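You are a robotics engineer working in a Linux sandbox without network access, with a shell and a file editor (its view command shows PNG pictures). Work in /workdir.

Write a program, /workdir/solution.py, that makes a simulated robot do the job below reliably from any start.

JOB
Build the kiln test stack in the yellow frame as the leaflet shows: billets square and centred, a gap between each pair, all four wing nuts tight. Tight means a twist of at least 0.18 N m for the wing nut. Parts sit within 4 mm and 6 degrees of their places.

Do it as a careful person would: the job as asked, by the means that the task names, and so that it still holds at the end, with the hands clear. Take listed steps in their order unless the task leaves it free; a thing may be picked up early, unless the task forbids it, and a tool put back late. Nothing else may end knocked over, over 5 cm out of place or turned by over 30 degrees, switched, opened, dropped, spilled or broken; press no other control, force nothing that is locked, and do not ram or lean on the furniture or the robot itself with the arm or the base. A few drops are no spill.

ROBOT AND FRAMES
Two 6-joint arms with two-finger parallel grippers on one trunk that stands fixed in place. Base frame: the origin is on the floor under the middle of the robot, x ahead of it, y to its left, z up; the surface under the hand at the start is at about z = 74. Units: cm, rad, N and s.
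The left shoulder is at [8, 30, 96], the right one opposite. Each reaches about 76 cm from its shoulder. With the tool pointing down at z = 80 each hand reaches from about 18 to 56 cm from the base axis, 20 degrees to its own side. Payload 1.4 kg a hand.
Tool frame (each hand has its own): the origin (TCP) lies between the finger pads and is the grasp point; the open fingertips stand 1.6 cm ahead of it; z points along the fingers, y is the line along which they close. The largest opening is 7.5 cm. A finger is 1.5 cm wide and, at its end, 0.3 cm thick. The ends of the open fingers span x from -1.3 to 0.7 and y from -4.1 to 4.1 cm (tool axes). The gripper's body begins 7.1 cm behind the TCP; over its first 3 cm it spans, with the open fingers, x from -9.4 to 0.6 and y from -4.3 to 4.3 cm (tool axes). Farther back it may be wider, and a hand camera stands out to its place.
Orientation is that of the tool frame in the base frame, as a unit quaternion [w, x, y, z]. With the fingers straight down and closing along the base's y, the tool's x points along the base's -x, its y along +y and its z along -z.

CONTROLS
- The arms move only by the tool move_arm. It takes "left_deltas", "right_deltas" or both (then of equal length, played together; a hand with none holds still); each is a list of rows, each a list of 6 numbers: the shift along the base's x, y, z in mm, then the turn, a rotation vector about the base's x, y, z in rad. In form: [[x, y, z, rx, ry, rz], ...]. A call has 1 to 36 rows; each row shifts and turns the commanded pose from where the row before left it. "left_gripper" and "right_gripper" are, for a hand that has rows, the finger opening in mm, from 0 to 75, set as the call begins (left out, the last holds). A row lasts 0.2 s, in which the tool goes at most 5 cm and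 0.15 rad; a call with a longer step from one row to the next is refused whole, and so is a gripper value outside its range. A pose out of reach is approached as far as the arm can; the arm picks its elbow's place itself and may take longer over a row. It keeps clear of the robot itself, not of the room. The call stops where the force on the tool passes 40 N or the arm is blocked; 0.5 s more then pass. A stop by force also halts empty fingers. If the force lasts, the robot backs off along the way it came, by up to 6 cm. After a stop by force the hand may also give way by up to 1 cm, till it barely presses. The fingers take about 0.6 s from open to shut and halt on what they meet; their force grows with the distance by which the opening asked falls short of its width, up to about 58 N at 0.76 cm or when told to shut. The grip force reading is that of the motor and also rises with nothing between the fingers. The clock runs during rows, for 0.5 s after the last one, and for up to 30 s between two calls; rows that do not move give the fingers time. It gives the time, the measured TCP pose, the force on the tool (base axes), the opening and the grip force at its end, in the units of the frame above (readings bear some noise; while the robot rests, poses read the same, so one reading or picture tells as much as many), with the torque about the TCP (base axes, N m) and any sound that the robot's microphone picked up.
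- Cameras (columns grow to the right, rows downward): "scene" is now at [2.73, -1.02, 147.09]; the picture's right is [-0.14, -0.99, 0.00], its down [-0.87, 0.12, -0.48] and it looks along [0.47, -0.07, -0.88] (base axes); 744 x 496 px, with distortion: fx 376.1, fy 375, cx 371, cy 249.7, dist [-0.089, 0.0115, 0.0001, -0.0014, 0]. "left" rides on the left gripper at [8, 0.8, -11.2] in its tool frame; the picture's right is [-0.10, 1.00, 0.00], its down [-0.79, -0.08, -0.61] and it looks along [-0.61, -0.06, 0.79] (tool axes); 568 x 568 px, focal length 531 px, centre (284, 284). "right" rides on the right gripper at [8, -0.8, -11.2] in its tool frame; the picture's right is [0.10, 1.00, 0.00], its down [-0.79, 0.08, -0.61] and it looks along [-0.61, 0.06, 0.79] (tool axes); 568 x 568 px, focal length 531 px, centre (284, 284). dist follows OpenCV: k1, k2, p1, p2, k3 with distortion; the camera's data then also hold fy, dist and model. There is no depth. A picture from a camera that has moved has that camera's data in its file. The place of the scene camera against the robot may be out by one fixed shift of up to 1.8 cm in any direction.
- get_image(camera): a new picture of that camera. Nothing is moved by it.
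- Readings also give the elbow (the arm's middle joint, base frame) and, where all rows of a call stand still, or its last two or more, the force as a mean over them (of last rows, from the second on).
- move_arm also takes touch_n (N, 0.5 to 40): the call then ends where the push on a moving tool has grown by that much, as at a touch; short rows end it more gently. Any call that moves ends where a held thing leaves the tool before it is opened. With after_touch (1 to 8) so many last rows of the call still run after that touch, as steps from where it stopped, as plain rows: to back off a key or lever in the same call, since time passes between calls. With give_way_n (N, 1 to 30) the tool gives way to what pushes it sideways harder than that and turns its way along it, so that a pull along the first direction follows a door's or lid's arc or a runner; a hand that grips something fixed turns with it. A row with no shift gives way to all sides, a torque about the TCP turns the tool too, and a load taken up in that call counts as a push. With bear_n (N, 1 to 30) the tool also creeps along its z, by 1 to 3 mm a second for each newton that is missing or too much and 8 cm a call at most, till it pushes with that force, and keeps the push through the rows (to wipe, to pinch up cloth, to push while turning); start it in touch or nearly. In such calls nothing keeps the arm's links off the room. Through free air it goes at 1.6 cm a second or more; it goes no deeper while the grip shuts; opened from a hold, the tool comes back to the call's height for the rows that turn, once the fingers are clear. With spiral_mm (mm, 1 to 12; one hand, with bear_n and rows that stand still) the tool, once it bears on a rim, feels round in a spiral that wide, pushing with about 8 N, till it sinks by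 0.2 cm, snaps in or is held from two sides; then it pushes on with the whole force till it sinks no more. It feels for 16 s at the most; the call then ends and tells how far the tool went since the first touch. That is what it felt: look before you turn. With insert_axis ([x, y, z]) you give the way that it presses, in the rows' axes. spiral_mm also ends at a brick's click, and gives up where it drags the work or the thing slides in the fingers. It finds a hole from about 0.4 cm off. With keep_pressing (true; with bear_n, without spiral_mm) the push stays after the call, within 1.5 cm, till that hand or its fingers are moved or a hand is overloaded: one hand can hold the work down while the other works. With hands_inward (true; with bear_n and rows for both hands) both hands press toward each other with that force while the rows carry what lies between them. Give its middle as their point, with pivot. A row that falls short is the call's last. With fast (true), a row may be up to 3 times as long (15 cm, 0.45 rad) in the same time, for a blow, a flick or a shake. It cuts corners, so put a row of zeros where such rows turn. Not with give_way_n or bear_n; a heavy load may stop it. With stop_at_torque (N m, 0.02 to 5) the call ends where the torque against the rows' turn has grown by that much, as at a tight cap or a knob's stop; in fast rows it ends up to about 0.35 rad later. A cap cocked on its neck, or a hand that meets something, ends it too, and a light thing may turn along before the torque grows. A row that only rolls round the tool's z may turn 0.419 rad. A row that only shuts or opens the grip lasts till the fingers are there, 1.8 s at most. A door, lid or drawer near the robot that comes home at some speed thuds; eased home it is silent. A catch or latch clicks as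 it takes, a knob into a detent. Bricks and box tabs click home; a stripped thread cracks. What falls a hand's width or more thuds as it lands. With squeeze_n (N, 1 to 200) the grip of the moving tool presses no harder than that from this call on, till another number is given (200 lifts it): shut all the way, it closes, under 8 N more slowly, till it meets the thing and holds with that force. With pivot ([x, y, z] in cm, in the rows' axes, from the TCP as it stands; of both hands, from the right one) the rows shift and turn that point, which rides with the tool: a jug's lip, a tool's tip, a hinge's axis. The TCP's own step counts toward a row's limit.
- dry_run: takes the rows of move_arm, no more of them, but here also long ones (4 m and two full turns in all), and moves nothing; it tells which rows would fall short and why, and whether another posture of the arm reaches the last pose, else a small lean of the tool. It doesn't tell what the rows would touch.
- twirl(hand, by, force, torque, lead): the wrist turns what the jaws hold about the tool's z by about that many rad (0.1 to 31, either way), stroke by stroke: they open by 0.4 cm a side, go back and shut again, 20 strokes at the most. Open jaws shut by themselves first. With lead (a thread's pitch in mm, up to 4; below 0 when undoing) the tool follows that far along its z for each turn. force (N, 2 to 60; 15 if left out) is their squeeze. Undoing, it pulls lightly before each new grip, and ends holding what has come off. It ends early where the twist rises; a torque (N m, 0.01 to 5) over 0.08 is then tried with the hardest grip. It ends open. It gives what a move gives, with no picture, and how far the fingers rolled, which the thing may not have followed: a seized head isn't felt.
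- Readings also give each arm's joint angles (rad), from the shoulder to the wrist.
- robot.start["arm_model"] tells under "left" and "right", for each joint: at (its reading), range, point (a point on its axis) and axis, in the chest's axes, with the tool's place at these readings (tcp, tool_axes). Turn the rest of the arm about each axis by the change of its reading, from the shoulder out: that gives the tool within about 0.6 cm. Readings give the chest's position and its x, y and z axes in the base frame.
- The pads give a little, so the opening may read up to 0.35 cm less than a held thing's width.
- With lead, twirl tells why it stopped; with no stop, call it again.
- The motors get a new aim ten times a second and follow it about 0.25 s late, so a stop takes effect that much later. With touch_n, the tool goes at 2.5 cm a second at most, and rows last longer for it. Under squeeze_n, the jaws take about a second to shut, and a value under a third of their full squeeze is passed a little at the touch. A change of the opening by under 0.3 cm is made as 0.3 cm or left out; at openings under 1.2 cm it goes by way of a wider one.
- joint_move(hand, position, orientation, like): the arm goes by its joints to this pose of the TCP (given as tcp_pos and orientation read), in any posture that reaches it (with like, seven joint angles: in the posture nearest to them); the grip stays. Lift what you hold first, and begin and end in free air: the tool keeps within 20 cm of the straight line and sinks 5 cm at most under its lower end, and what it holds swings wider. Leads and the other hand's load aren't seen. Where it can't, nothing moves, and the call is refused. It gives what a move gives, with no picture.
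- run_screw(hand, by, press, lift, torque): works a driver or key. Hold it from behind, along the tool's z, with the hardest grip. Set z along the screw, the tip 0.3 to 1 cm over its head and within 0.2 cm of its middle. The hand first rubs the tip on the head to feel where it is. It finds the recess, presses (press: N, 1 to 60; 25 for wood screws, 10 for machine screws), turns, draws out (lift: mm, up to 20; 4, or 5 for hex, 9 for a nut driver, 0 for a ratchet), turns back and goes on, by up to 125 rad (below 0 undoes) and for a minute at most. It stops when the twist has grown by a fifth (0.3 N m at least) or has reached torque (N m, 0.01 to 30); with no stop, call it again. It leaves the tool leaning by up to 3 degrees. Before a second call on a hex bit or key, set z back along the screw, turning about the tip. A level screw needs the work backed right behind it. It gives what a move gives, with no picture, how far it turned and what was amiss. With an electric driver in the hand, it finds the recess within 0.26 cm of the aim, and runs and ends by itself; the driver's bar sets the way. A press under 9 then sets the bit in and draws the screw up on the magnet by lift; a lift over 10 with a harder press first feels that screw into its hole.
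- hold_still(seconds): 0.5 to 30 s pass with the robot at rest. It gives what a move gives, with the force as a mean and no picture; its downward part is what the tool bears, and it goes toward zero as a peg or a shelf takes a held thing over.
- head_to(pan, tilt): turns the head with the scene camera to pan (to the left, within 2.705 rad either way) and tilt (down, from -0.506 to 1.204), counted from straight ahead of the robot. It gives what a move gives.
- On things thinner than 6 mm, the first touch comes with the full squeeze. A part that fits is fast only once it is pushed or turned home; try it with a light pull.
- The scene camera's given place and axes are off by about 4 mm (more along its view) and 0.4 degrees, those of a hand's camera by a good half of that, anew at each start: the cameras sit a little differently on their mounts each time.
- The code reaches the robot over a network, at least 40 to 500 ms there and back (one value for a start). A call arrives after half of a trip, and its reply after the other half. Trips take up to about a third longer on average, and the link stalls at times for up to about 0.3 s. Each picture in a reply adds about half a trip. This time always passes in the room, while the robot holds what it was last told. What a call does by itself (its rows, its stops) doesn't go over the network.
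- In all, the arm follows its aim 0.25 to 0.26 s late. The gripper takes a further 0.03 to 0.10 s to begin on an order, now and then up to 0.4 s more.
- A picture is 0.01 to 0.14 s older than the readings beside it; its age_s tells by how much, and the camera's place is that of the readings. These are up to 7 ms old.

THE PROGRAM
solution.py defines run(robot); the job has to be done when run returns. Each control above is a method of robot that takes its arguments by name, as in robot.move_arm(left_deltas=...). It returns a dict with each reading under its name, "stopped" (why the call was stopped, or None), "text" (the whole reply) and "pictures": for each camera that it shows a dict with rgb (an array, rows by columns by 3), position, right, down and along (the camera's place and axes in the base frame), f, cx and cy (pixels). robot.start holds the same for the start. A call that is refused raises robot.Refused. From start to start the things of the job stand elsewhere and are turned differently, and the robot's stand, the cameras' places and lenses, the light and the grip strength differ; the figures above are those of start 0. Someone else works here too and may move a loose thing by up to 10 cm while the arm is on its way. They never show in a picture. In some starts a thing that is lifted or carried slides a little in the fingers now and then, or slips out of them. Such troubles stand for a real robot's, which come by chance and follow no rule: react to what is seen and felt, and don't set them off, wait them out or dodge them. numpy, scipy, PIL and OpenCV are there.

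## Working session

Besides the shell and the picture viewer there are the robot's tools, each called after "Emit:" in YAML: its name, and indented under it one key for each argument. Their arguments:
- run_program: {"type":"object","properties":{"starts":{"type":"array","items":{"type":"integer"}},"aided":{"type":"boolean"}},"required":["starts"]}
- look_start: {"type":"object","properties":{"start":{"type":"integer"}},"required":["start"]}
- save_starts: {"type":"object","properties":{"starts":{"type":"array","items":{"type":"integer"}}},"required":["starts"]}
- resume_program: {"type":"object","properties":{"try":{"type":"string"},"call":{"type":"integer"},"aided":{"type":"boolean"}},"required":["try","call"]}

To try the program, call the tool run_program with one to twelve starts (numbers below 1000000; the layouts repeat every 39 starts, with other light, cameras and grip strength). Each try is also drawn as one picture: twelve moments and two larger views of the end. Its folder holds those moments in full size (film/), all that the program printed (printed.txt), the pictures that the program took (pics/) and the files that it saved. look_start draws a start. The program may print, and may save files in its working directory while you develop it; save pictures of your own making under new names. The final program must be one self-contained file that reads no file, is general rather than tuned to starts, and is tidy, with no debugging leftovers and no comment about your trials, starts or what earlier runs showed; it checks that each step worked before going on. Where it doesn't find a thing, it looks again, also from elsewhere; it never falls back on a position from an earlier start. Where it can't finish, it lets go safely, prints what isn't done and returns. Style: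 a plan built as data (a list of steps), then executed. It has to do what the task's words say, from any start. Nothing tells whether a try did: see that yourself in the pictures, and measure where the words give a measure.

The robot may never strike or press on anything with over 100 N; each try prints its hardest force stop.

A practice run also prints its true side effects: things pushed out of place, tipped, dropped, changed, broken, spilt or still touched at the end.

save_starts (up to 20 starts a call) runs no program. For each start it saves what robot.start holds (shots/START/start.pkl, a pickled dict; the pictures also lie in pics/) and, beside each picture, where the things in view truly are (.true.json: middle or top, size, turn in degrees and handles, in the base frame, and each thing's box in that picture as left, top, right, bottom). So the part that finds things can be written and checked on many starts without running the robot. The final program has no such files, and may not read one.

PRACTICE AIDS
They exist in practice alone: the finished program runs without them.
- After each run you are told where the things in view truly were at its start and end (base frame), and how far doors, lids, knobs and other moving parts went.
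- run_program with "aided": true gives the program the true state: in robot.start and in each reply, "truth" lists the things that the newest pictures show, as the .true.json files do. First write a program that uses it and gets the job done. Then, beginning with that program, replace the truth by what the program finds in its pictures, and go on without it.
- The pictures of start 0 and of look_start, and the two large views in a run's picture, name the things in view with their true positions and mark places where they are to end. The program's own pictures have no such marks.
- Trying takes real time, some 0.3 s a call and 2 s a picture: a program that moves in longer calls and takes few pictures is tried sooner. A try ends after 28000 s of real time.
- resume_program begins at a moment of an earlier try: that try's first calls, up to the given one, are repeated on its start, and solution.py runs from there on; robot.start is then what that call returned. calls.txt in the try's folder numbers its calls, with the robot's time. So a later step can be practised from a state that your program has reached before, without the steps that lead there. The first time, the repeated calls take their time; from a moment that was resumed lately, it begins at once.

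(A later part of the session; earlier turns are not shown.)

Emit:
run_program:
  starts: [60,61,62,63,64,65]
  aided: true

```text
start 60: the program crashed; ended at 10 s after 3 calls; force stops 0; side effects: none; picture: runs/036_start60/film.png
truly, at the start (base frame, cm): red-ended billet middle [35.9, 28.4, 75.5], turned 5.0 degrees; red-ended billet middle [38.0, -17.0, 75.5], turned 5.0 degrees; drilled sticker middle [54.8, 36.2, 74.8], turned 1.0 degrees; drilled sticker middle [53.9, -13.4, 74.8], turned 3.0 degrees; green-ended billet middle [38.4, -7.2, 75.2], turned 7.0 degrees; green-ended billet middle [36.2, 44.9, 75.2], turned 3.0 degrees; drilled sticker middle [63.3, 45.3, 74.8], turned 157.0 degrees; drilled sticker middle [68.8, -27.5, 74.8], turned -154.0 degrees; blue-ended billet middle [39.8, 37.2, 74.9], turned 2.0 degrees; blue-ended billet middle [38.5, -25.0, 74.9], turned 2.0 degrees; clamp bar middle [58.7, 12.0, 74.9], turned -1.0 degrees; clamp bar middle [64.1, 20.3, 74.9], turned -8.0 degrees; wing nut middle [30.2, 55.6, 74.8], turned 98.0 degrees; wing nut middle [49.7, 52.0, 75.1], turned -27.0 degrees; wing nut middle [40.2, -37.9, 75.1], turned -30.0 degrees; wing nut middle [53.8, -35.1, 74.8], turned 155.0 degrees
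truly, at the end (base frame, cm): red-ended billet middle [35.9, 28.4, 75.5], turned 5.0 degrees; red-ended billet middle [38.0, -17.0, 75.5], turned 5.0 degrees; drilled sticker middle [54.8, 36.2, 74.8], turned 1.0 degrees; drilled sticker middle [53.9, -13.4, 74.8], turned 3.0 degrees; green-ended billet middle [38.4, -7.2, 75.2], turned 7.0 degrees; green-ended billet middle [36.2, 44.9, 75.2], turned 3.0 degrees; drilled sticker middle [63.3, 45.3, 74.8], turned 157.0 degrees; drilled sticker middle [68.8, -27.5, 74.8], turned -154.0 degrees; blue-ended billet middle [39.8, 37.2, 74.9], turned 2.0 degrees; blue-ended billet middle [38.5, -25.0, 74.9], turned 2.0 degrees; clamp bar middle [58.7, 12.0, 74.9], turned -1.0 degrees; clamp bar middle [64.1, 20.3, 74.9], turned -8.0 degrees; wing nut middle [30.2, 55.6, 74.8], turned 98.0 degrees; wing nut middle [49.7, 52.0, 75.1], turned -27.0 degrees; wing nut middle [40.2, -37.9, 75.1], turned -30.0 degrees; wing nut middle [53.8, -35.1, 74.8], turned 155.0 degrees
Traceback (most recent call last):
  File "solution.py", line 27, in run
    plan=make_plan(); carry_out(room,*plan[0]); R.checkpoint(room,0)
                      ~~~~~~~~~^^^^^^^^^^^^^^^
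  File "/workdir/dev/kiln.py", line 2471, in carry_out
    action(room, kind, *[room.frame.T @ place for place in places])
    ~~~~~~^^^^^^^^^^^^^^^^^^^^^^^^^^^^^^^^^^^^^^^^^^^^^^^^^^^^^^^^^
  File "/workdir/dev/kiln.py", line 2436, in get_ready
    room.survey()
    ~~~~~~~~~~~^^
  File "/workdir/dev/kiln.py", line 1340, in survey
    self.search(view, [flat_guesses], self.frame.T[:3, 3] + 10 * X, 70, 0.6)
    ~~~~~~~~~~~^^^^^^^^^^^^^^^^^^^^^^^^^^^^^^^^^^^^^^^^^^^^^^^^^^^^^^^^^^^^^
  File "/workdir/dev/kiln.py", line 1351, in search
    for guess in guesser(view, kind, 7 if radius > 10 else 2, self.things(), (*place[:2], radius))]
                 ~~~~~~~^^^^^^^^^^^^^^^^^^^^^^^^^^^^^^^^^^^^^^^^^^^^^^^^^^^^^^^^^^^^^^^^^^^^^^^^^^
  File "/workdir/dev/kiln.py", line 687, in flat_guesses
    guesses += [(support + 0.5 * score, support, part)] * (points > 30 and score + support > 1.28)
               ~~~~~~~~~~~~~~~~~~~~~~~~~~~~~~~~~~~~~~~~~^~~~~~~~~~~~~~~~~~~~~~~~~~~~~~~~~~~~~~~~~~
TypeError: can't multiply sequence by non-int of type 'numpy.bool'

start 61: the program crashed; ended at 10 s after 3 calls; force stops 0; side effects: none; picture: runs/036_start61/film.png
truly, at the start (base frame, cm): red-ended billet middle [25.0, 7.5, 75.5], turned 0.0 degrees; red-ended billet middle [29.1, -36.2, 75.5], turned 7.0 degrees; drilled sticker middle [47.6, 36.5, 74.8], turned 2.0 degrees; drilled sticker middle [42.9, -39.4, 74.8], turned 2.0 degrees; green-ended billet middle [27.9, -27.4, 75.2], turned 1.0 degrees; green-ended billet middle [25.4, 25.2, 75.2], turned -3.0 degrees; drilled sticker middle [45.6, 12.4, 74.8], turned 35.0 degrees; drilled sticker middle [55.3, -37.6, 74.8], turned 28.0 degrees; blue-ended billet middle [26.2, 17.0, 74.9], turned 2.0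 degrees; blue-ended billet middle [27.5, -44.7, 74.9], turned 0.0 degrees; clamp bar middle [46.9, -14.5, 74.9], turned 3.0 degrees; clamp bar middle [52.9, -12.5, 74.9], turned -1.0 degrees; wing nut middle [30.2, 33.9, 75.1], turned -25.0 degrees; wing nut middle [42.2, 32.3, 74.8], turned -97.0 degrees; wing nut middle [33.1, -55.8, 75.1], turned -16.0 degrees; wing nut middle [32.3, -50.9, 74.8], turned -10.0 degrees
truly, at the end (base frame, cm): red-ended billet middle [25.0, 7.5, 75.5], turned 0.0 degrees; red-ended billet middle [29.1, -36.2, 75.5], turned 7.0 degrees; drilled sticker middle [47.6, 36.5, 74.8], turned 2.0 degrees; drilled sticker middle [42.9, -39.4, 74.8], turned 2.0 degrees; green-ended billet middle [27.9, -27.4, 75.2], turned 1.0 degrees; green-ended billet middle [25.4, 25.2, 75.2], turned -3.0 degrees; drilled sticker middle [45.6, 12.4, 74.8], turned 35.0 degrees; drilled sticker middle [55.3, -37.6, 74.8], turned 28.0 degrees; blue-ended billet middle [26.2, 17.0, 74.9], turned 2.0 degrees; blue-ended billet middle [27.5, -44.7, 74.9], turned 0.0 degrees; clamp bar middle [46.9, -14.5, 74.9], turned 3.0 degrees; clamp bar middle [52.9, -12.5, 74.9], turned -1.0 degrees; wing nut middle [30.2, 33.9, 75.1], turned -25.0 degrees; wing nut middle [42.2, 32.3, 74.8], turned -97.0 degrees; wing nut middle [33.1, -55.8, 75.1], turned -16.0 degrees; wing nut middle [32.3, -50.9, 74.8], turned -10.0 degrees
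Traceback (most recent call last):
  File "solution.py", line 27, in run
    plan=make_plan(); carry_out(room,*plan[0]); R.checkpoint(room,0)
                      ~~~~~~~~~^^^^^^^^^^^^^^^
  File "/workdir/dev/kiln.py", line 2471, in carry_out
    action(room, kind, *[room.frame.T @ place for place in places])
    ~~~~~~^^^^^^^^^^^^^^^^^^^^^^^^^^^^^^^^^^^^^^^^^^^^^^^^^^^^^^^^^
  File "/workdir/dev/kiln.py", line 2436, in get_ready
    room.survey()
    ~~~~~~~~~~~^^
  File "/workdir/dev/kiln.py", line 1340, in survey
    self.search(view, [flat_guesses], self.frame.T[:3, 3] + 10 * X, 70, 0.6)
    ~~~~~~~~~~~^^^^^^^^^^^^^^^^^^^^^^^^^^^^^^^^^^^^^^^^^^^^^^^^^^^^^^^^^^^^^
  File "/workdir/dev/kiln.py", line 1351, in search
    for guess in guesser(view, kind, 7 if radius > 10 else 2, self.things(), (*place[:2], radius))]
                 ~~~~~~~^^^^^^^^^^^^^^^^^^^^^^^^^^^^^^^^^^^^^^^^^^^^^^^^^^^^^^^^^^^^^^^^^^^^^^^^^^
  File "/workdir/dev/kiln.py", line 687, in flat_guesses
    guesses += [(support + 0.5 * score, support, part)] * (points > 30 and score + support > 1.28)
               ~~~~~~~~~~~~~~~~~~~~~~~~~~~~~~~~~~~~~~~~~^~~~~~~~~~~~~~~~~~~~~~~~~~~~~~~~~~~~~~~~~~
TypeError: can't multiply sequence by non-int of type 'numpy.bool'

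start 62: the program crashed; ended at 10 s after 3 calls; force stops 0; side effects: none; picture: runs/036_start62/film.png
truly, at the start (base frame, cm): red-ended billet middle [45.1, 8.6, 75.5], turned 0.0 degrees; red-ended billet middle [44.4, -35.0, 75.5], turned 0.0 degrees; drilled sticker middle [58.5, 17.8, 74.8], turned -4.0 degrees; drilled sticker middle [58.2, -33.0, 74.8], turned 6.0 degrees; green-ended billet middle [43.1, -27.8, 75.2], turned -1.0 degrees; green-ended billet middle [43.6, 25.8, 75.2], turned 10.0 degrees; drilled sticker middle [66.2, 19.0, 74.8], turned 14.0 degrees; drilled sticker middle [66.5, -43.9, 74.8], turned 7.0 degrees; blue-ended billet middle [43.7, 16.2, 74.9], turned -1.0 degrees; blue-ended billet middle [41.4, -44.0, 74.9], turned -12.0 degrees; clamp bar middle [61.8, -6.6, 74.9], turned -167.0 degrees; clamp bar middle [67.9, -9.7, 74.9], turned 1.0 degrees; wing nut middle [36.9, 34.0, 75.1], turned -22.0 degrees; wing nut middle [51.1, 35.4, 75.1], turned -40.0 degrees; wing nut middle [38.5, -53.2, 75.1], turned 12.0 degrees
truly, at the end (base frame, cm): red-ended billet middle [45.1, 8.6, 75.5], turned 0.0 degrees; red-ended billet middle [44.4, -35.0, 75.5], turned 0.0 degrees; drilled sticker middle [58.5, 17.8, 74.8], turned -4.0 degrees; drilled sticker middle [58.2, -33.0, 74.8], turned 6.0 degrees; green-ended billet middle [43.1, -27.8, 75.2], turned -1.0 degrees; green-ended billet middle [43.6, 25.8, 75.2], turned 10.0 degrees; drilled sticker middle [66.2, 19.0, 74.8], turned 14.0 degrees; drilled sticker middle [66.5, -43.9, 74.8], turned 7.0 degrees; blue-ended billet middle [43.7, 16.2, 74.9], turned -1.0 degrees; blue-ended billet middle [41.4, -44.0, 74.9], turned -12.0 degrees; clamp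 bar middle [61.8, -6.6, 74.9], turned -167.0 degrees; clamp bar middle [67.9, -9.7, 74.9], turned 1.0 degrees; wing nut middle [36.9, 34.0, 75.1], turned -22.0 degrees; wing nut middle [51.1, 35.4, 75.1], turned -40.0 degrees; wing nut middle [38.5, -53.2, 75.1], turned 12.0 degrees; wing nut middle [54.2, -56.1, 75.1], turned -41.0 degrees
Traceback (most recent call last):
  File "solution.py", line 27, in run
    plan=make_plan(); carry_out(room,*plan[0]); R.checkpoint(room,0)
                      ~~~~~~~~~^^^^^^^^^^^^^^^
  File "/workdir/dev/kiln.py", line 2471, in carry_out
    action(room, kind, *[room.frame.T @ place for place in places])
    ~~~~~~^^^^^^^^^^^^^^^^^^^^^^^^^^^^^^^^^^^^^^^^^^^^^^^^^^^^^^^^^
  File "/workdir/dev/kiln.py", line 2436, in get_ready
    room.survey()
    ~~~~~~~~~~~^^
  File "/workdir/dev/kiln.py", line 1340, in survey
    self.search(view, [flat_guesses], self.frame.T[:3, 3] + 10 * X, 70, 0.6)
    ~~~~~~~~~~~^^^^^^^^^^^^^^^^^^^^^^^^^^^^^^^^^^^^^^^^^^^^^^^^^^^^^^^^^^^^^
  File "/workdir/dev/kiln.py", line 1351, in search
    for guess in guesser(view, kind, 7 if radius > 10 else 2, self.things(), (*place[:2], radius))]
                 ~~~~~~~^^^^^^^^^^^^^^^^^^^^^^^^^^^^^^^^^^^^^^^^^^^^^^^^^^^^^^^^^^^^^^^^^^^^^^^^^^
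  File "/workdir/dev/kiln.py", line 687, in flat_guesses
    guesses += [(support + 0.5 * score, support, part)] * (points > 30 and score + support > 1.28)
               ~~~~~~~~~~~~~~~~~~~~~~~~~~~~~~~~~~~~~~~~~^~~~~~~~~~~~~~~~~~~~~~~~~~~~~~~~~~~~~~~~~~
TypeError: can't multiply sequence by non-int of type 'numpy.bool'

start 63: the program crashed; ended at 10 s after 3 calls; force stops 0; side effects: none; picture: runs/036_start63/film.png
truly, at the start (base frame, cm): red-ended billet middle [37.8, 12.9, 75.5], turned 5.0 degrees; red-ended billet middle [38.1, -31.9, 75.5], turned 6.0 degrees; drilled sticker middle [55.3, 25.7, 74.8], turned 4.0 degrees; drilled sticker middle [52.3, -32.1, 74.8], turned 3.0 degrees; green-ended billet middle [37.3, -23.8, 75.2], turned -2.0 degrees; green-ended billet middle [38.5, 30.2, 75.2], turned 5.0 degrees; drilled sticker middle [64.8, 32.3, 74.8], turned 5.0 degrees; drilled sticker middle [63.2, -41.8, 74.8], turned -146.0 degrees; blue-ended billet middle [38.7, 22.6, 74.9], turned 0.0 degrees; blue-ended billet middle [38.5, -40.0, 74.9], turned 2.0 degrees; clamp bar middle [57.1, -9.6, 74.9], turned 3.0 degrees; clamp bar middle [63.4, -9.8, 74.9], turned -6.0 degrees; wing nut middle [36.3, 39.6, 75.1], turned -42.0 degrees; wing nut middle [48.6, 42.6, 75.1], turned -21.0 degrees; wing nut middle [34.3, -52.2, 75.1], turned -47.0 degrees; wing nut middle [44.0, -51.5, 74.8], turned 89.0 degrees
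truly, at the end (base frame, cm): red-ended billet middle [37.8, 12.9, 75.5], turned 5.0 degrees; red-ended billet middle [38.1, -31.9, 75.5], turned 6.0 degrees; drilled sticker middle [55.3, 25.7, 74.8], turned 4.0 degrees; drilled sticker middle [52.3, -32.1, 74.8], turned 3.0 degrees; green-ended billet middle [37.3, -23.8, 75.2], turned -2.0 degrees; green-ended billet middle [38.5, 30.2, 75.2], turned 5.0 degrees; drilled sticker middle [64.8, 32.3, 74.8], turned 5.0 degrees; drilled sticker middle [63.2, -41.8, 74.8], turned -146.0 degrees; blue-ended billet middle [38.7, 22.6, 74.9], turned 0.0 degrees; blue-ended billet middle [38.5, -40.0, 74.9], turned 2.0 degrees; clamp bar middle [57.1, -9.6, 74.9], turned 3.0 degrees; clamp bar middle [63.4, -9.8, 74.9], turned -6.0 degrees; wing nut middle [36.3, 39.6, 75.1], turned -42.0 degrees; wing nut middle [48.6, 42.6, 75.1], turned -21.0 degrees; wing nut middle [34.3, -52.2, 75.1], turned -47.0 degrees; wing nut middle [44.0, -51.5, 74.8], turned 89.0 degrees
Traceback (most recent call last):
  File "solution.py", line 27, in run
    plan=make_plan(); carry_out(room,*plan[0]); R.checkpoint(room,0)
                      ~~~~~~~~~^^^^^^^^^^^^^^^
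  File "/workdir/dev/kiln.py", line 2471, in carry_out
    action(room, kind, *[room.frame.T @ place for place in places])
    ~~~~~~^^^^^^^^^^^^^^^^^^^^^^^^^^^^^^^^^^^^^^^^^^^^^^^^^^^^^^^^^
  File "/workdir/dev/kiln.py", line 2436, in get_ready
    room.survey()
    ~~~~~~~~~~~^^
  File "/workdir/dev/kiln.py", line 1340, in survey
    self.search(view, [flat_guesses], self.frame.T[:3, 3] + 10 * X, 70, 0.6)
    ~~~~~~~~~~~^^^^^^^^^^^^^^^^^^^^^^^^^^^^^^^^^^^^^^^^^^^^^^^^^^^^^^^^^^^^^
  File "/workdir/dev/kiln.py", line 1351, in search
    for guess in guesser(view, kind, 7 if radius > 10 else 2, self.things(), (*place[:2], radius))]
                 ~~~~~~~^^^^^^^^^^^^^^^^^^^^^^^^^^^^^^^^^^^^^^^^^^^^^^^^^^^^^^^^^^^^^^^^^^^^^^^^^^
  File "/workdir/dev/kiln.py", line 687, in flat_guesses
    guesses += [(support + 0.5 * score, support, part)] * (points > 30 and score + support > 1.28)
               ~~~~~~~~~~~~~~~~~~~~~~~~~~~~~~~~~~~~~~~~~^~~~~~~~~~~~~~~~~~~~~~~~~~~~~~~~~~~~~~~~~~
TypeError: can't multiply sequence by non-int of type 'numpy.bool'

start 64: the program crashed; ended at 10 s after 3 calls; force stops 0; side effects: none; picture: runs/036_start64/film.png
truly, at the start (base frame, cm): red-ended billet middle [31.3, -2.0, 75.5], turned -6.0 degrees; red-ended billet middle [35.9, -45.7, 75.5], turned -4.0 degrees; drilled sticker middle [46.7, 3.8, 74.8], turned -1.0 degrees; drilled sticker middle [48.3, -32.7, 74.8], turned -89.0 degrees; green-ended billet middle [33.5, -38.0, 75.2], turned 1.0 degrees; green-ended billet middle [31.7, 14.4, 75.2], turned 1.0 degrees; drilled sticker middle [57.9, 17.4, 74.8], turned 171.0 degrees; drilled sticker middle [49.9, -52.4, 74.8], turned -5.0 degrees; blue-ended billet middle [33.0, 6.2, 74.9], turned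 2.0 degrees; blue-ended billet middle [32.5, -55.3, 74.9], turned -1.0 degrees; clamp bar middle [52.8, -16.4, 74.9], turned -1.0 degrees; clamp bar middle [60.1, -5.9, 74.9], turned -4.0 degrees; wing nut middle [32.7, 25.3, 75.1], turned -29.0 degrees; wing nut middle [46.7, 20.0, 75.1], turned -11.0 degrees; wing nut middle [28.2, -64.0, 74.8], turned 49.0 degrees; wing nut middle [44.4, -67.1, 74.8], turned 119.0 degrees
truly, at the end (base frame, cm): red-ended billet middle [31.3, -2.0, 75.5], turned -6.0 degrees; red-ended billet middle [35.9, -45.7, 75.5], turned -4.0 degrees; drilled sticker middle [46.7, 3.8, 74.8], turned -1.0 degrees; drilled sticker middle [48.3, -32.7, 74.8], turned -89.0 degrees; green-ended billet middle [33.5, -38.0, 75.2], turned 1.0 degrees; green-ended billet middle [31.7, 14.4, 75.2], turned 1.0 degrees; drilled sticker middle [57.9, 17.4, 74.8], turned 171.0 degrees; drilled sticker middle [49.9, -52.4, 74.8], turned -5.0 degrees; blue-ended billet middle [33.0, 6.2, 74.9], turned 2.0 degrees; blue-ended billet middle [32.5, -55.3, 74.9], turned -1.0 degrees; clamp bar middle [52.8, -16.4, 74.9], turned -1.0 degrees; clamp bar middle [60.1, -5.9, 74.9], turned -4.0 degrees; wing nut middle [32.7, 25.3, 75.1], turned -29.0 degrees; wing nut middle [46.7, 20.0, 75.1], turned -11.0 degrees; wing nut middle [28.2, -64.0, 74.8], turned 49.0 degrees; wing nut middle [44.4, -67.1, 74.8], turned 119.0 degrees
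Traceback (most recent call last):
  File "solution.py", line 27, in run
    plan=make_plan(); carry_out(room,*plan[0]); R.checkpoint(room,0)
                      ~~~~~~~~~^^^^^^^^^^^^^^^
  File "/workdir/dev/kiln.py", line 2471, in carry_out
    action(room, kind, *[room.frame.T @ place for place in places])
    ~~~~~~^^^^^^^^^^^^^^^^^^^^^^^^^^^^^^^^^^^^^^^^^^^^^^^^^^^^^^^^^
  File "/workdir/dev/kiln.py", line 2436, in get_ready
    room.survey()
    ~~~~~~~~~~~^^
  File "/workdir/dev/kiln.py", line 1340, in survey
    self.search(view, [flat_guesses], self.frame.T[:3, 3] + 10 * X, 70, 0.6)
    ~~~~~~~~~~~^^^^^^^^^^^^^^^^^^^^^^^^^^^^^^^^^^^^^^^^^^^^^^^^^^^^^^^^^^^^^
  File "/workdir/dev/kiln.py", line 1351, in search
    for guess in guesser(view, kind, 7 if radius > 10 else 2, self.things(), (*place[:2], radius))]
                 ~~~~~~~^^^^^^^^^^^^^^^^^^^^^^^^^^^^^^^^^^^^^^^^^^^^^^^^^^^^^^^^^^^^^^^^^^^^^^^^^^
  File "/workdir/dev/kiln.py", line 687, in flat_guesses
    guesses += [(support + 0.5 * score, support, part)] * (points > 30 and score + support > 1.28)
               ~~~~~~~~~~~~~~~~~~~~~~~~~~~~~~~~~~~~~~~~~^~~~~~~~~~~~~~~~~~~~~~~~~~~~~~~~~~~~~~~~~~
TypeError: can't multiply sequence by non-int of type 'numpy.bool'

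start 65: the program crashed; ended at 10 s after 3 calls; force stops 0; side effects: none; picture: runs/036_start65/film.png
truly, at the start (base frame, cm): red-ended billet middle [45.8, 12.3, 75.5], turned 1.0 degrees; red-ended billet middle [43.8, -30.5, 75.5], turned -2.0 degrees; drilled sticker middle [68.5, 24.5, 74.8], turned -172.0 degrees; drilled sticker middle [57.6, -57.4, 74.8], turned 81.0 degrees; green-ended billet middle [50.6, -21.9, 75.2], turned -1.0 degrees; green-ended billet middle [44.1, 30.1, 75.2], turned -4.0 degrees; drilled sticker middle [59.0, 26.8, 74.8], turned 8.0 degrees; drilled sticker middle [75.8, -36.4, 74.8], turned -178.0 degrees; blue-ended billet middle [42.4, 21.7, 74.9], turned -1.0 degrees; blue-ended billet middle [43.7, -38.3, 74.9], turned 5.0 degrees; clamp bar middle [62.1, -4.9, 74.9], turned -2.0 degrees; clamp bar middle [67.4, -13.9, 74.9], turned 0.0 degrees; wing nut middle [32.6, 38.7, 74.8], turned 90.0 degrees; wing nut middle [38.8, 40.1, 74.8], turned 42.0 degrees; wing nut middle [38.3, -49.0, 74.8], turned 89.0 degrees; wing nut middle [44.7, -50.3, 74.8], turned -143.0 degrees
truly, at the end (base frame, cm): red-ended billet middle [45.8, 12.3, 75.5], turned 1.0 degrees; red-ended billet middle [43.8, -30.5, 75.5], turned -2.0 degrees; drilled sticker middle [68.5, 24.5, 74.8], turned -172.0 degrees; drilled sticker middle [57.6, -57.4, 74.8], turned 81.0 degrees; green-ended billet middle [50.6, -21.9, 75.2], turned -1.0 degrees; green-ended billet middle [44.1, 30.1, 75.2], turned -4.0 degrees; drilled sticker middle [59.0, 26.8, 74.8], turned 8.0 degrees; drilled sticker middle [75.8, -36.4, 74.8], turned -178.0 degrees; blue-ended billet middle [42.4, 21.7, 74.9], turned -1.0 degrees;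 blue-ended billet middle [43.7, -38.3, 74.9], turned 5.0 degrees; clamp bar middle [62.1, -4.9, 74.9], turned -2.0 degrees; clamp bar middle [67.4, -13.9, 74.9], turned 0.0 degrees; wing nut middle [32.6, 38.7, 74.8], turned 90.0 degrees; wing nut middle [38.8, 40.1, 74.8], turned 42.0 degrees; wing nut middle [38.3, -49.0, 74.8], turned 89.0 degrees; wing nut middle [44.7, -50.3, 74.8], turned -143.0 degrees
Traceback (most recent call last):
  File "solution.py", line 27, in run
    plan=make_plan(); carry_out(room,*plan[0]); R.checkpoint(room,0)
                      ~~~~~~~~~^^^^^^^^^^^^^^^
  File "/workdir/dev/kiln.py", line 2471, in carry_out
    action(room, kind, *[room.frame.T @ place for place in places])
    ~~~~~~^^^^^^^^^^^^^^^^^^^^^^^^^^^^^^^^^^^^^^^^^^^^^^^^^^^^^^^^^
  File "/workdir/dev/kiln.py", line 2436, in get_ready
    room.survey()
    ~~~~~~~~~~~^^
  File "/workdir/dev/kiln.py", line 1340, in survey
    self.search(view, [flat_guesses], self.frame.T[:3, 3] + 10 * X, 70, 0.6)
    ~~~~~~~~~~~^^^^^^^^^^^^^^^^^^^^^^^^^^^^^^^^^^^^^^^^^^^^^^^^^^^^^^^^^^^^^
  File "/workdir/dev/kiln.py", line 1351, in search
    for guess in guesser(view, kind, 7 if radius > 10 else 2, self.things(), (*place[:2], radius))]
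                 ~~~~~~~^^^^^^^^^^^^^^^^^^^^^^^^^^^^^^^^^^^^^^^^^^^^^^^^^^^^^^^^^^^^^^^^^^^^^^^^^^
  File "/workdir/dev/kiln.py", line 687, in flat_guesses
    guesses += [(support + 0.5 * score, support, part)] * (points > 30 and score + support > 1.28)
               ~~~~~~~~~~~~~~~~~~~~~~~~~~~~~~~~~~~~~~~~~^~~~~~~~~~~~~~~~~~~~~~~~~~~~~~~~~~~~~~~~~~
TypeError: can't multiply sequence by non-int of type 'numpy.bool'
```

```bash
cd /workdir; ls; ls src dev; wc -l src/*.py; grep -n "\] \* (" src/*.py
```

```text
dev
pics
runs
shots
solution.py
src
src_bak1
src_bak2
src_bak3
start0
dev:
D.pkl
FR.pkl
MM.pkl
SC.pkl
V.pkl
__pycache__
a.pkl
a1.py
b.pkl
b0.py
cal.py
cal0.pkl
cal2.py
cal4.pkl
col.py
col2.py
cs.py
dbg.py
e1.py
e2.py
e3.py
e4.py
e5.py
e6.py
e7.py
e8.py
ed.py
hs.py
hs2.py
k1.py
kiln.py
lf.py
lib.py
m.png
main_run.py
med_left.png
med_right.png
mk.sh
mont.py
n1.py
n2.py
n3.py
n4.py
n5.py
n6.py
n7.py
n8.py
n9.py
o1.txt
o2.txt
ov.py
p1.py
p10.py
p2.py
p3.py
p4.py
p5.py
p6.py
p7.out
p7.py
p8.py
p9.py
rp.py
runner.py
sc.py
sheet.py
stats.py
stops.py
sv.py
sv2.py
t1.py
t10.py
t11.py
t12.py
t2.py
t3.py
t4.py
t5.py
t6.py
t7.py
t8.py
t9.py
t_drop.py
undef.py
wrap.py
xn.py
z.py

src:
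a_geometry.py
b_shapes.py
c_vision.py
d_finding.py
e_arm.py
f_room.py
g_scene.py
h_parts.py
i_nearer.py
j_nuts.py
k_turning.py
z_plan.py
   125 src/a_geometry.py
   192 src/b_shapes.py
   265 src/c_vision.py
   194 src/d_finding.py
   357 src/e_arm.py
    88 src/f_room.py
   235 src/g_scene.py
   306 src/h_parts.py
   180 src/i_nearer.py
   223 src/j_nuts.py
   169 src/k_turning.py
   161 src/z_plan.py
  2495 total
src/c_vision.py:147:        return found[..., 0] * (nx * nx - ny * ny) + found[..., 1] * 2 * nx * ny
src/d_finding.py:105:            guesses += [(support + 0.5 * score, support, part)] * (points > 30 and score + support > 1.28)
src/d_finding.py:125:                guesses += [(support + 0.5 * score - 0.04, support, part)] * (points > 60)
src/e_arm.py:148:        forearm = points[..., 2:3, :] * (1 - share) + points[..., 3:4, :] * share
src/e_arm.py:279:            self.slack = line[np.linalg.norm(line, axis=1).argmin()] * ("row's line" in self.reply["text"])
src/f_room.py:14:    across = np.linspace(-1, 1, 3 if half[1:].max() > 2 else 2)[:, None] * (half[1:] - radius)
```

```bash
cd /workdir; cat src/d_finding.py
```

```text
# ---------------------------------------------------------------- finding things by colour

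def between(value, low, high, soft=0.05):
    return np.clip(np.minimum(value - low, high - value) / (2 * soft) + 0.5, 0, 1)


def materials(view):
    """For each material a picture of how much each pixel looks like it, from 0 to 1."""
    if view.materials:
        return view.materials
    tone = np.log(cv2.GaussianBlur(view.rgb, (0, 0), 0.9) + 4)
    light, red, blue = tone[..., 1], tone[..., 0] - tone[..., 1], tone[..., 2] - tone[..., 1]
    green = -(red + blue) / 2
    mat = (green > 0.08) & (red < 0.05) & (blue < 0.05) & (view.hidden == 0)
    usual = np.median(green[mat]) if mat.sum() > 2000 else 0.2
    share = cv2.GaussianBlur(mat.astype(np.float32), (0, 0), 20)
    level = np.median(light[mat]) if mat.sum() > 2000 else np.median(light) - 0.3
    light = light - (cv2.GaussianBlur(light * mat, (0, 0), 20) + 0.02 * level) / (share + 0.02)
    view.materials = {
        "table": between(green, 0.5 * usual, 5, 0.03) * between(red, -2, 0.1),
        "yellow": between(red, 0.1, 0.7) * between(blue, -5, -0.68),
        "wood": between(red, 0.1, 0.72) * between(blue, -0.62, -0.08) * between(light, 0.0, 5, 0.1),
        "red": between(red - 0.5 * np.abs(blue), 0.6, 5),
        "green": between(green, usual + 0.1, 5) * between(red, -3, 0.05),
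        "blue": between(red, -3, 0.1) * between(blue, 0.28, 5),
        "sticker": between(red, -0.03, 0.29) * between(blue, -0.2, 0.09) * between(light, 0.35, 5, 0.15),
        "paper": between(red, -0.11, 0.3) * between(tone[..., 1] - level, -0.3, 5, 0.15),
        "bar": between(red, -0.13, 0.32) * between(blue, -0.05, 0.45) * between(light, -5, -0.1, 0.15),
    }
    return view.materials


def patterns(kind):
    """Patches (material, weight, x, y, length, width) that make up a thing's top face."""
    if kind == "frame":
        length, width = 2 * PLATE[0], 2 * PLATE[1]
        return [("yellow", 1.0, 0, 0, length, width)] + [
            ("yellow", -0.25, x, y, dx, dy) for s in (-1, 1)
            for x, y, dx, dy in ((s * (length / 2 + 1.5), 0, 2, width), (0, s * (width / 2 + 1.5), length, 2))]
    if kind == "leaflet":
        return [("paper", 0.5, 1, 0, 2, 42), ("paper", 0.5, 5, 0, 10, 46), ("paper", -0.8, -1.5, 0, 2, 42)]
    if kind in ("sticker", "bar"):
        length, width = STRIP
        return [(kind, 1.0, 0, 0, length, width - 0.4)] + [
            patch for s in (-1, 1) for patch in ((kind, -0.4, 0, s * (width / 2 + 1.8), length, 1.0),
                                                 (kind, -0.1, s * (length / 2 + 1.0), 0, 1.5, width))]
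    length, width = BILLET
    return [("wood", 0.5, 0, 0, length - 2, width - 0.4)] + [
        (kind, 0.35, s * (length / 2 - PAINT / 2), 0, PAINT, width - 0.6) for s in (-1, 1)]


def candidates(view, kind, top, area, count, yaws, cell=0.25, known=()):
    """Likely places (score, x, y, yaw) of a thing whose top face lies level at height top.

    area is (x, y, radius). The picture is warped to a plan view for each yaw and the
    thing's patches are summed over it."""
    looks = materials(view)
    size = 2 * int((area[2] + 14) / cell) + 1
    line = (np.arange(size) - size // 2) * cell
    gx, gy = np.meshgrid(line, line)
    ground = np.dstack([gx + area[0], gy + area[1], np.full_like(gx, top)])
    pixels, seen = view.project(ground), view.shows(ground, 0)
    parts = patterns(kind)
    free = view.covered_by(known) == 0
    plans = {name: np.where(seen, interpolate((looks[name] * free).astype(np.float32), pixels), np.float32(0.3))
             for name in {part[0] for part in parts}}
    best, best_yaw = np.full((size, size), -1, np.float32), np.zeros((size, size))
    for yaw in yaws:
        warp = cv2.getRotationMatrix2D((size // 2, size // 2), np.degrees(yaw), 1)
        turned = {name: cv2.warpAffine(plan, warp, (size, size)) for name, plan in plans.items()}
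        score = np.zeros((size, size), np.float32)
        for name, weight, x, y, length, width in parts:
            mean = cv2.blur(turned[name], (int(length / cell) | 1, int(width / cell) | 1))
            score += weight * np.roll(mean, (-round(y / cell), -round(x / cell)), (0, 1))
        score = cv2.warpAffine(score, warp, (size, size), flags=cv2.WARP_INVERSE_MAP | cv2.INTER_LINEAR)
        best_yaw[score > best] = yaw
        best = np.maximum(best, score)
    best[np.hypot(gx, gy) > area[2]] = -1
    found = []
    for _ in range(count):
        at = np.unravel_index(best.argmax(), best.shape)
        x, y, yaw = gx[at], gy[at], best_yaw[at]
        found.append((float(best[at]), x + area[0], y + area[1], yaw))
        along, across = (gx - x) * np.cos(yaw) + (gy - y) * np.sin(yaw), (gy - y) * np.cos(yaw) - (gx - x) * np.sin(yaw)
        best[(np.abs(along) < 14) & (np.abs(across) < (2.2 if kind in ("sticker", "bar") else 4.5))] = -1
    return found


def overlaps(thing, others):
    middles = carry(thing.T, part_spheres(thing)[:, :3])
    return any(other.distance(middles).min() < 0.2 for other in others if other.kind != "leaflet")


YAWS = np.arange(0, np.pi, np.pi / 60)


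def flat_guesses(view, kind, count, known, area):
    """Parts of a kind that may lie flat on the table, by colour and then by edges: (merit, support, part)."""
    guesses = []
    for score, x, y, yaw in candidates(view, kind, TABLE + HEIGHT[kind], area, count, YAWS, 1 / 3, known):
        if score > (0.35 if kind in ("sticker", "bar") else 0.55):
            part = Thing(kind, flat(x, y, TABLE + HEIGHT[kind] / 2, yaw))
            support, points = Fit([view], [part], {part: sliding(part, 1.0, 0.4, 0.04)}, known, spacing=3).best(3, 0.85).support()
            note("candidate", kind, score, support, points, part.T)
            guesses += [(support + 0.5 * score, support, part)] * (points > 30 and score + support > 1.28)
    return guesses


def tumbling(part, eye, size):
    """Covariance of a part that may lie anyhow, its distance from the eye being least sure."""
    ray = np.r_[unit(part.T[:3, 3] - eye), 0, 0, 0]
    return size ** 2 * (sliding(part, 1.0, 0.5, 0.06) + np.outer(ray, ray) * 2.5 ** 2 + spinning(part, 0.17, 0) + spinning(part, 0.13, 1))


def fallen_guesses(view, kind, count, known, area):
    """Like flat_guesses, for a part that may lie on its edge, aslant or on other things."""
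    guesses, eye = [], view.T[:3, 3]
    for top in TABLE + HEIGHT[kind] + np.array([1, 5, 10]):
        for (score, x, y, yaw), shape in itertools.product(candidates(view, kind, top, area, count, YAWS, 1 / 3), (SHAPES[kind], ON_EDGE[kind])):
            part = Thing(kind, flat(x, y, top - shape.boxes[0, 1, 2], yaw), shape)
            if score > 0.25 and not any(other.kind == kind and norm(np.subtract(*view.project(np.array([other.T[:3, 3], part.T[:3, 3]])))) < 6 for other in known):
                support, points = Fit([view], [part], {part: tumbling(part, eye, 1)}, known, spacing=3).best(5, 0.92).support()
                note("fallen", kind, is_on_edge(part), score, support, points, part.T[:3, 3], np.degrees(turn_vector(flat(0, 0, 0, -yaw_of(part.T))[:3, :3] @ part.T[:3, :3])))
                part.fallen = True
                guesses += [(support + 0.5 * score - 0.04, support, part)] * (points > 60)
    return guesses


class TablePlan:
    """The table top as the scene camera shows it, on a grid."""

    CELL = 0.25

    def __init__(self, view, known, table=None):
        self.view = view
        gx, gy = np.meshgrid(np.arange(12, 95, self.CELL), np.arange(-95, 95, self.CELL), indexing="ij")
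        self.ground = np.dstack([gx, gy, np.full_like(gx, TABLE)])
        covered = cv2.dilate(view.covered_by(known), np.ones((5, 5), np.uint8)) | cv2.dilate(view.hidden, np.ones((7, 7), np.uint8))
        pixels = view.project(self.ground)
        self.colours = interpolate(view.smooth, pixels)
        self.seen = view.shows(self.ground, 0) & (look_up(covered, pixels) == 0)
        self.low, self.high = (table.low, table.high) if table else self.extent(pixels)

    def extent(self, pixels):
        green = self.seen & (interpolate(materials(self.view)["table"].astype(np.float32), pixels) > 0.5)
        green = cv2.morphologyEx(green.astype(np.uint8), cv2.MORPH_OPEN, np.ones((9, 9), np.uint8))
        _, labels, stats, _ = cv2.connectedComponentsWithStats(green)
        pieces = 1 + np.flatnonzero(stats[1:, cv2.CC_STAT_AREA] * self.CELL ** 2 > 60)
        cells = np.argwhere(np.isin(labels, pieces))
        return [self.ground[tuple(np.percentile(cells, p, 0).astype(int))][:2] for p in (0.05, 99.95)]

    def on_table(self, points, margin=0.0):
        return ((points[..., :2] > self.low + margin) & (points[..., :2] < self.high - margin)).all(-1)

    def mean(self, values, where, size):
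        window = (int(size / self.CELL) | 1,) * 2
        share = cv2.blur(where.astype(np.float32), window)
        return cv2.blur((values * where).astype(np.float32), window) / np.maximum(share, 1e-3)

    def spots(self):
        """Small spots that stand out from the table around them: (score, place), the best first."""
        seen = self.seen & self.on_table(self.ground, 1.0)
        tone = np.log(self.colours + 6)
        change = np.zeros_like(tone)
        plain = seen
        for _ in range(2):
            change = tone - np.dstack([self.mean(tone[..., i], plain, 7) for i in range(3)])
            plain = seen & (np.abs(change).max(2) < 0.2)
        bright = np.maximum(change[..., 0], 2 * (change[..., 0] - change[..., 1]))
        odd = np.clip(bright / 0.4 - 0.4, 0, 1) + 0.3 * np.clip(-change[..., 1] / 0.3 - 0.5, 0, 1)
        odd *= seen & (self.mean(plain, seen, 7) > 0.3)
        inner, outer = (self.mean(odd, np.ones_like(seen), size) * size ** 2 for size in (4, 9))
        score = inner - 0.6 * (outer - inner)
        found = []
        while len(found) < 8 and score.max() > 0.4:
            at = np.unravel_index(score.argmax(), score.shape)
            near = np.linalg.norm(self.ground - self.ground[at], axis=2)
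            middle = np.average(self.ground[near < 3], 0, odd[near < 3])
            found.append((float(score[at]), self.view.on_level(self.view.project(middle), TABLE + 1.0)[0]))
            score[near < 3.5] = 0
        return found


def find_leaflet(view, frame):
    """The leaflet, which leans back from its foot behind the frame."""
    x, y, _ = frame.T[:3, 3]
    score, x, y, _ = candidates(view, "leaflet", TABLE, (x + 26, y, 15), 1, [0.0], cell=0.5)[0]
    leaflet = Thing("leaflet", pose((x, y, TABLE), turn(Y * 0.4)), Shape(boxes=[((0, -21, 0), (0.1, 21, 30.5))]))
    fit = Fit([view], [leaflet], {leaflet: spread((0.4, 4, 0), (0, 0.02, 0.015))}, [frame], spacing=3).best(8, 0.85)
    note("leaflet", score, fit.support(), leaflet.T[:3, 3] - (x, y, TABLE), turn_vector(leaflet.T[:3, :3]))
    leaflet.shape = Shape(boxes=[((-0.3, -21.5, 0), (2, 21.5, 31.5))])
    return leaflet if score > 0.2 else None
```

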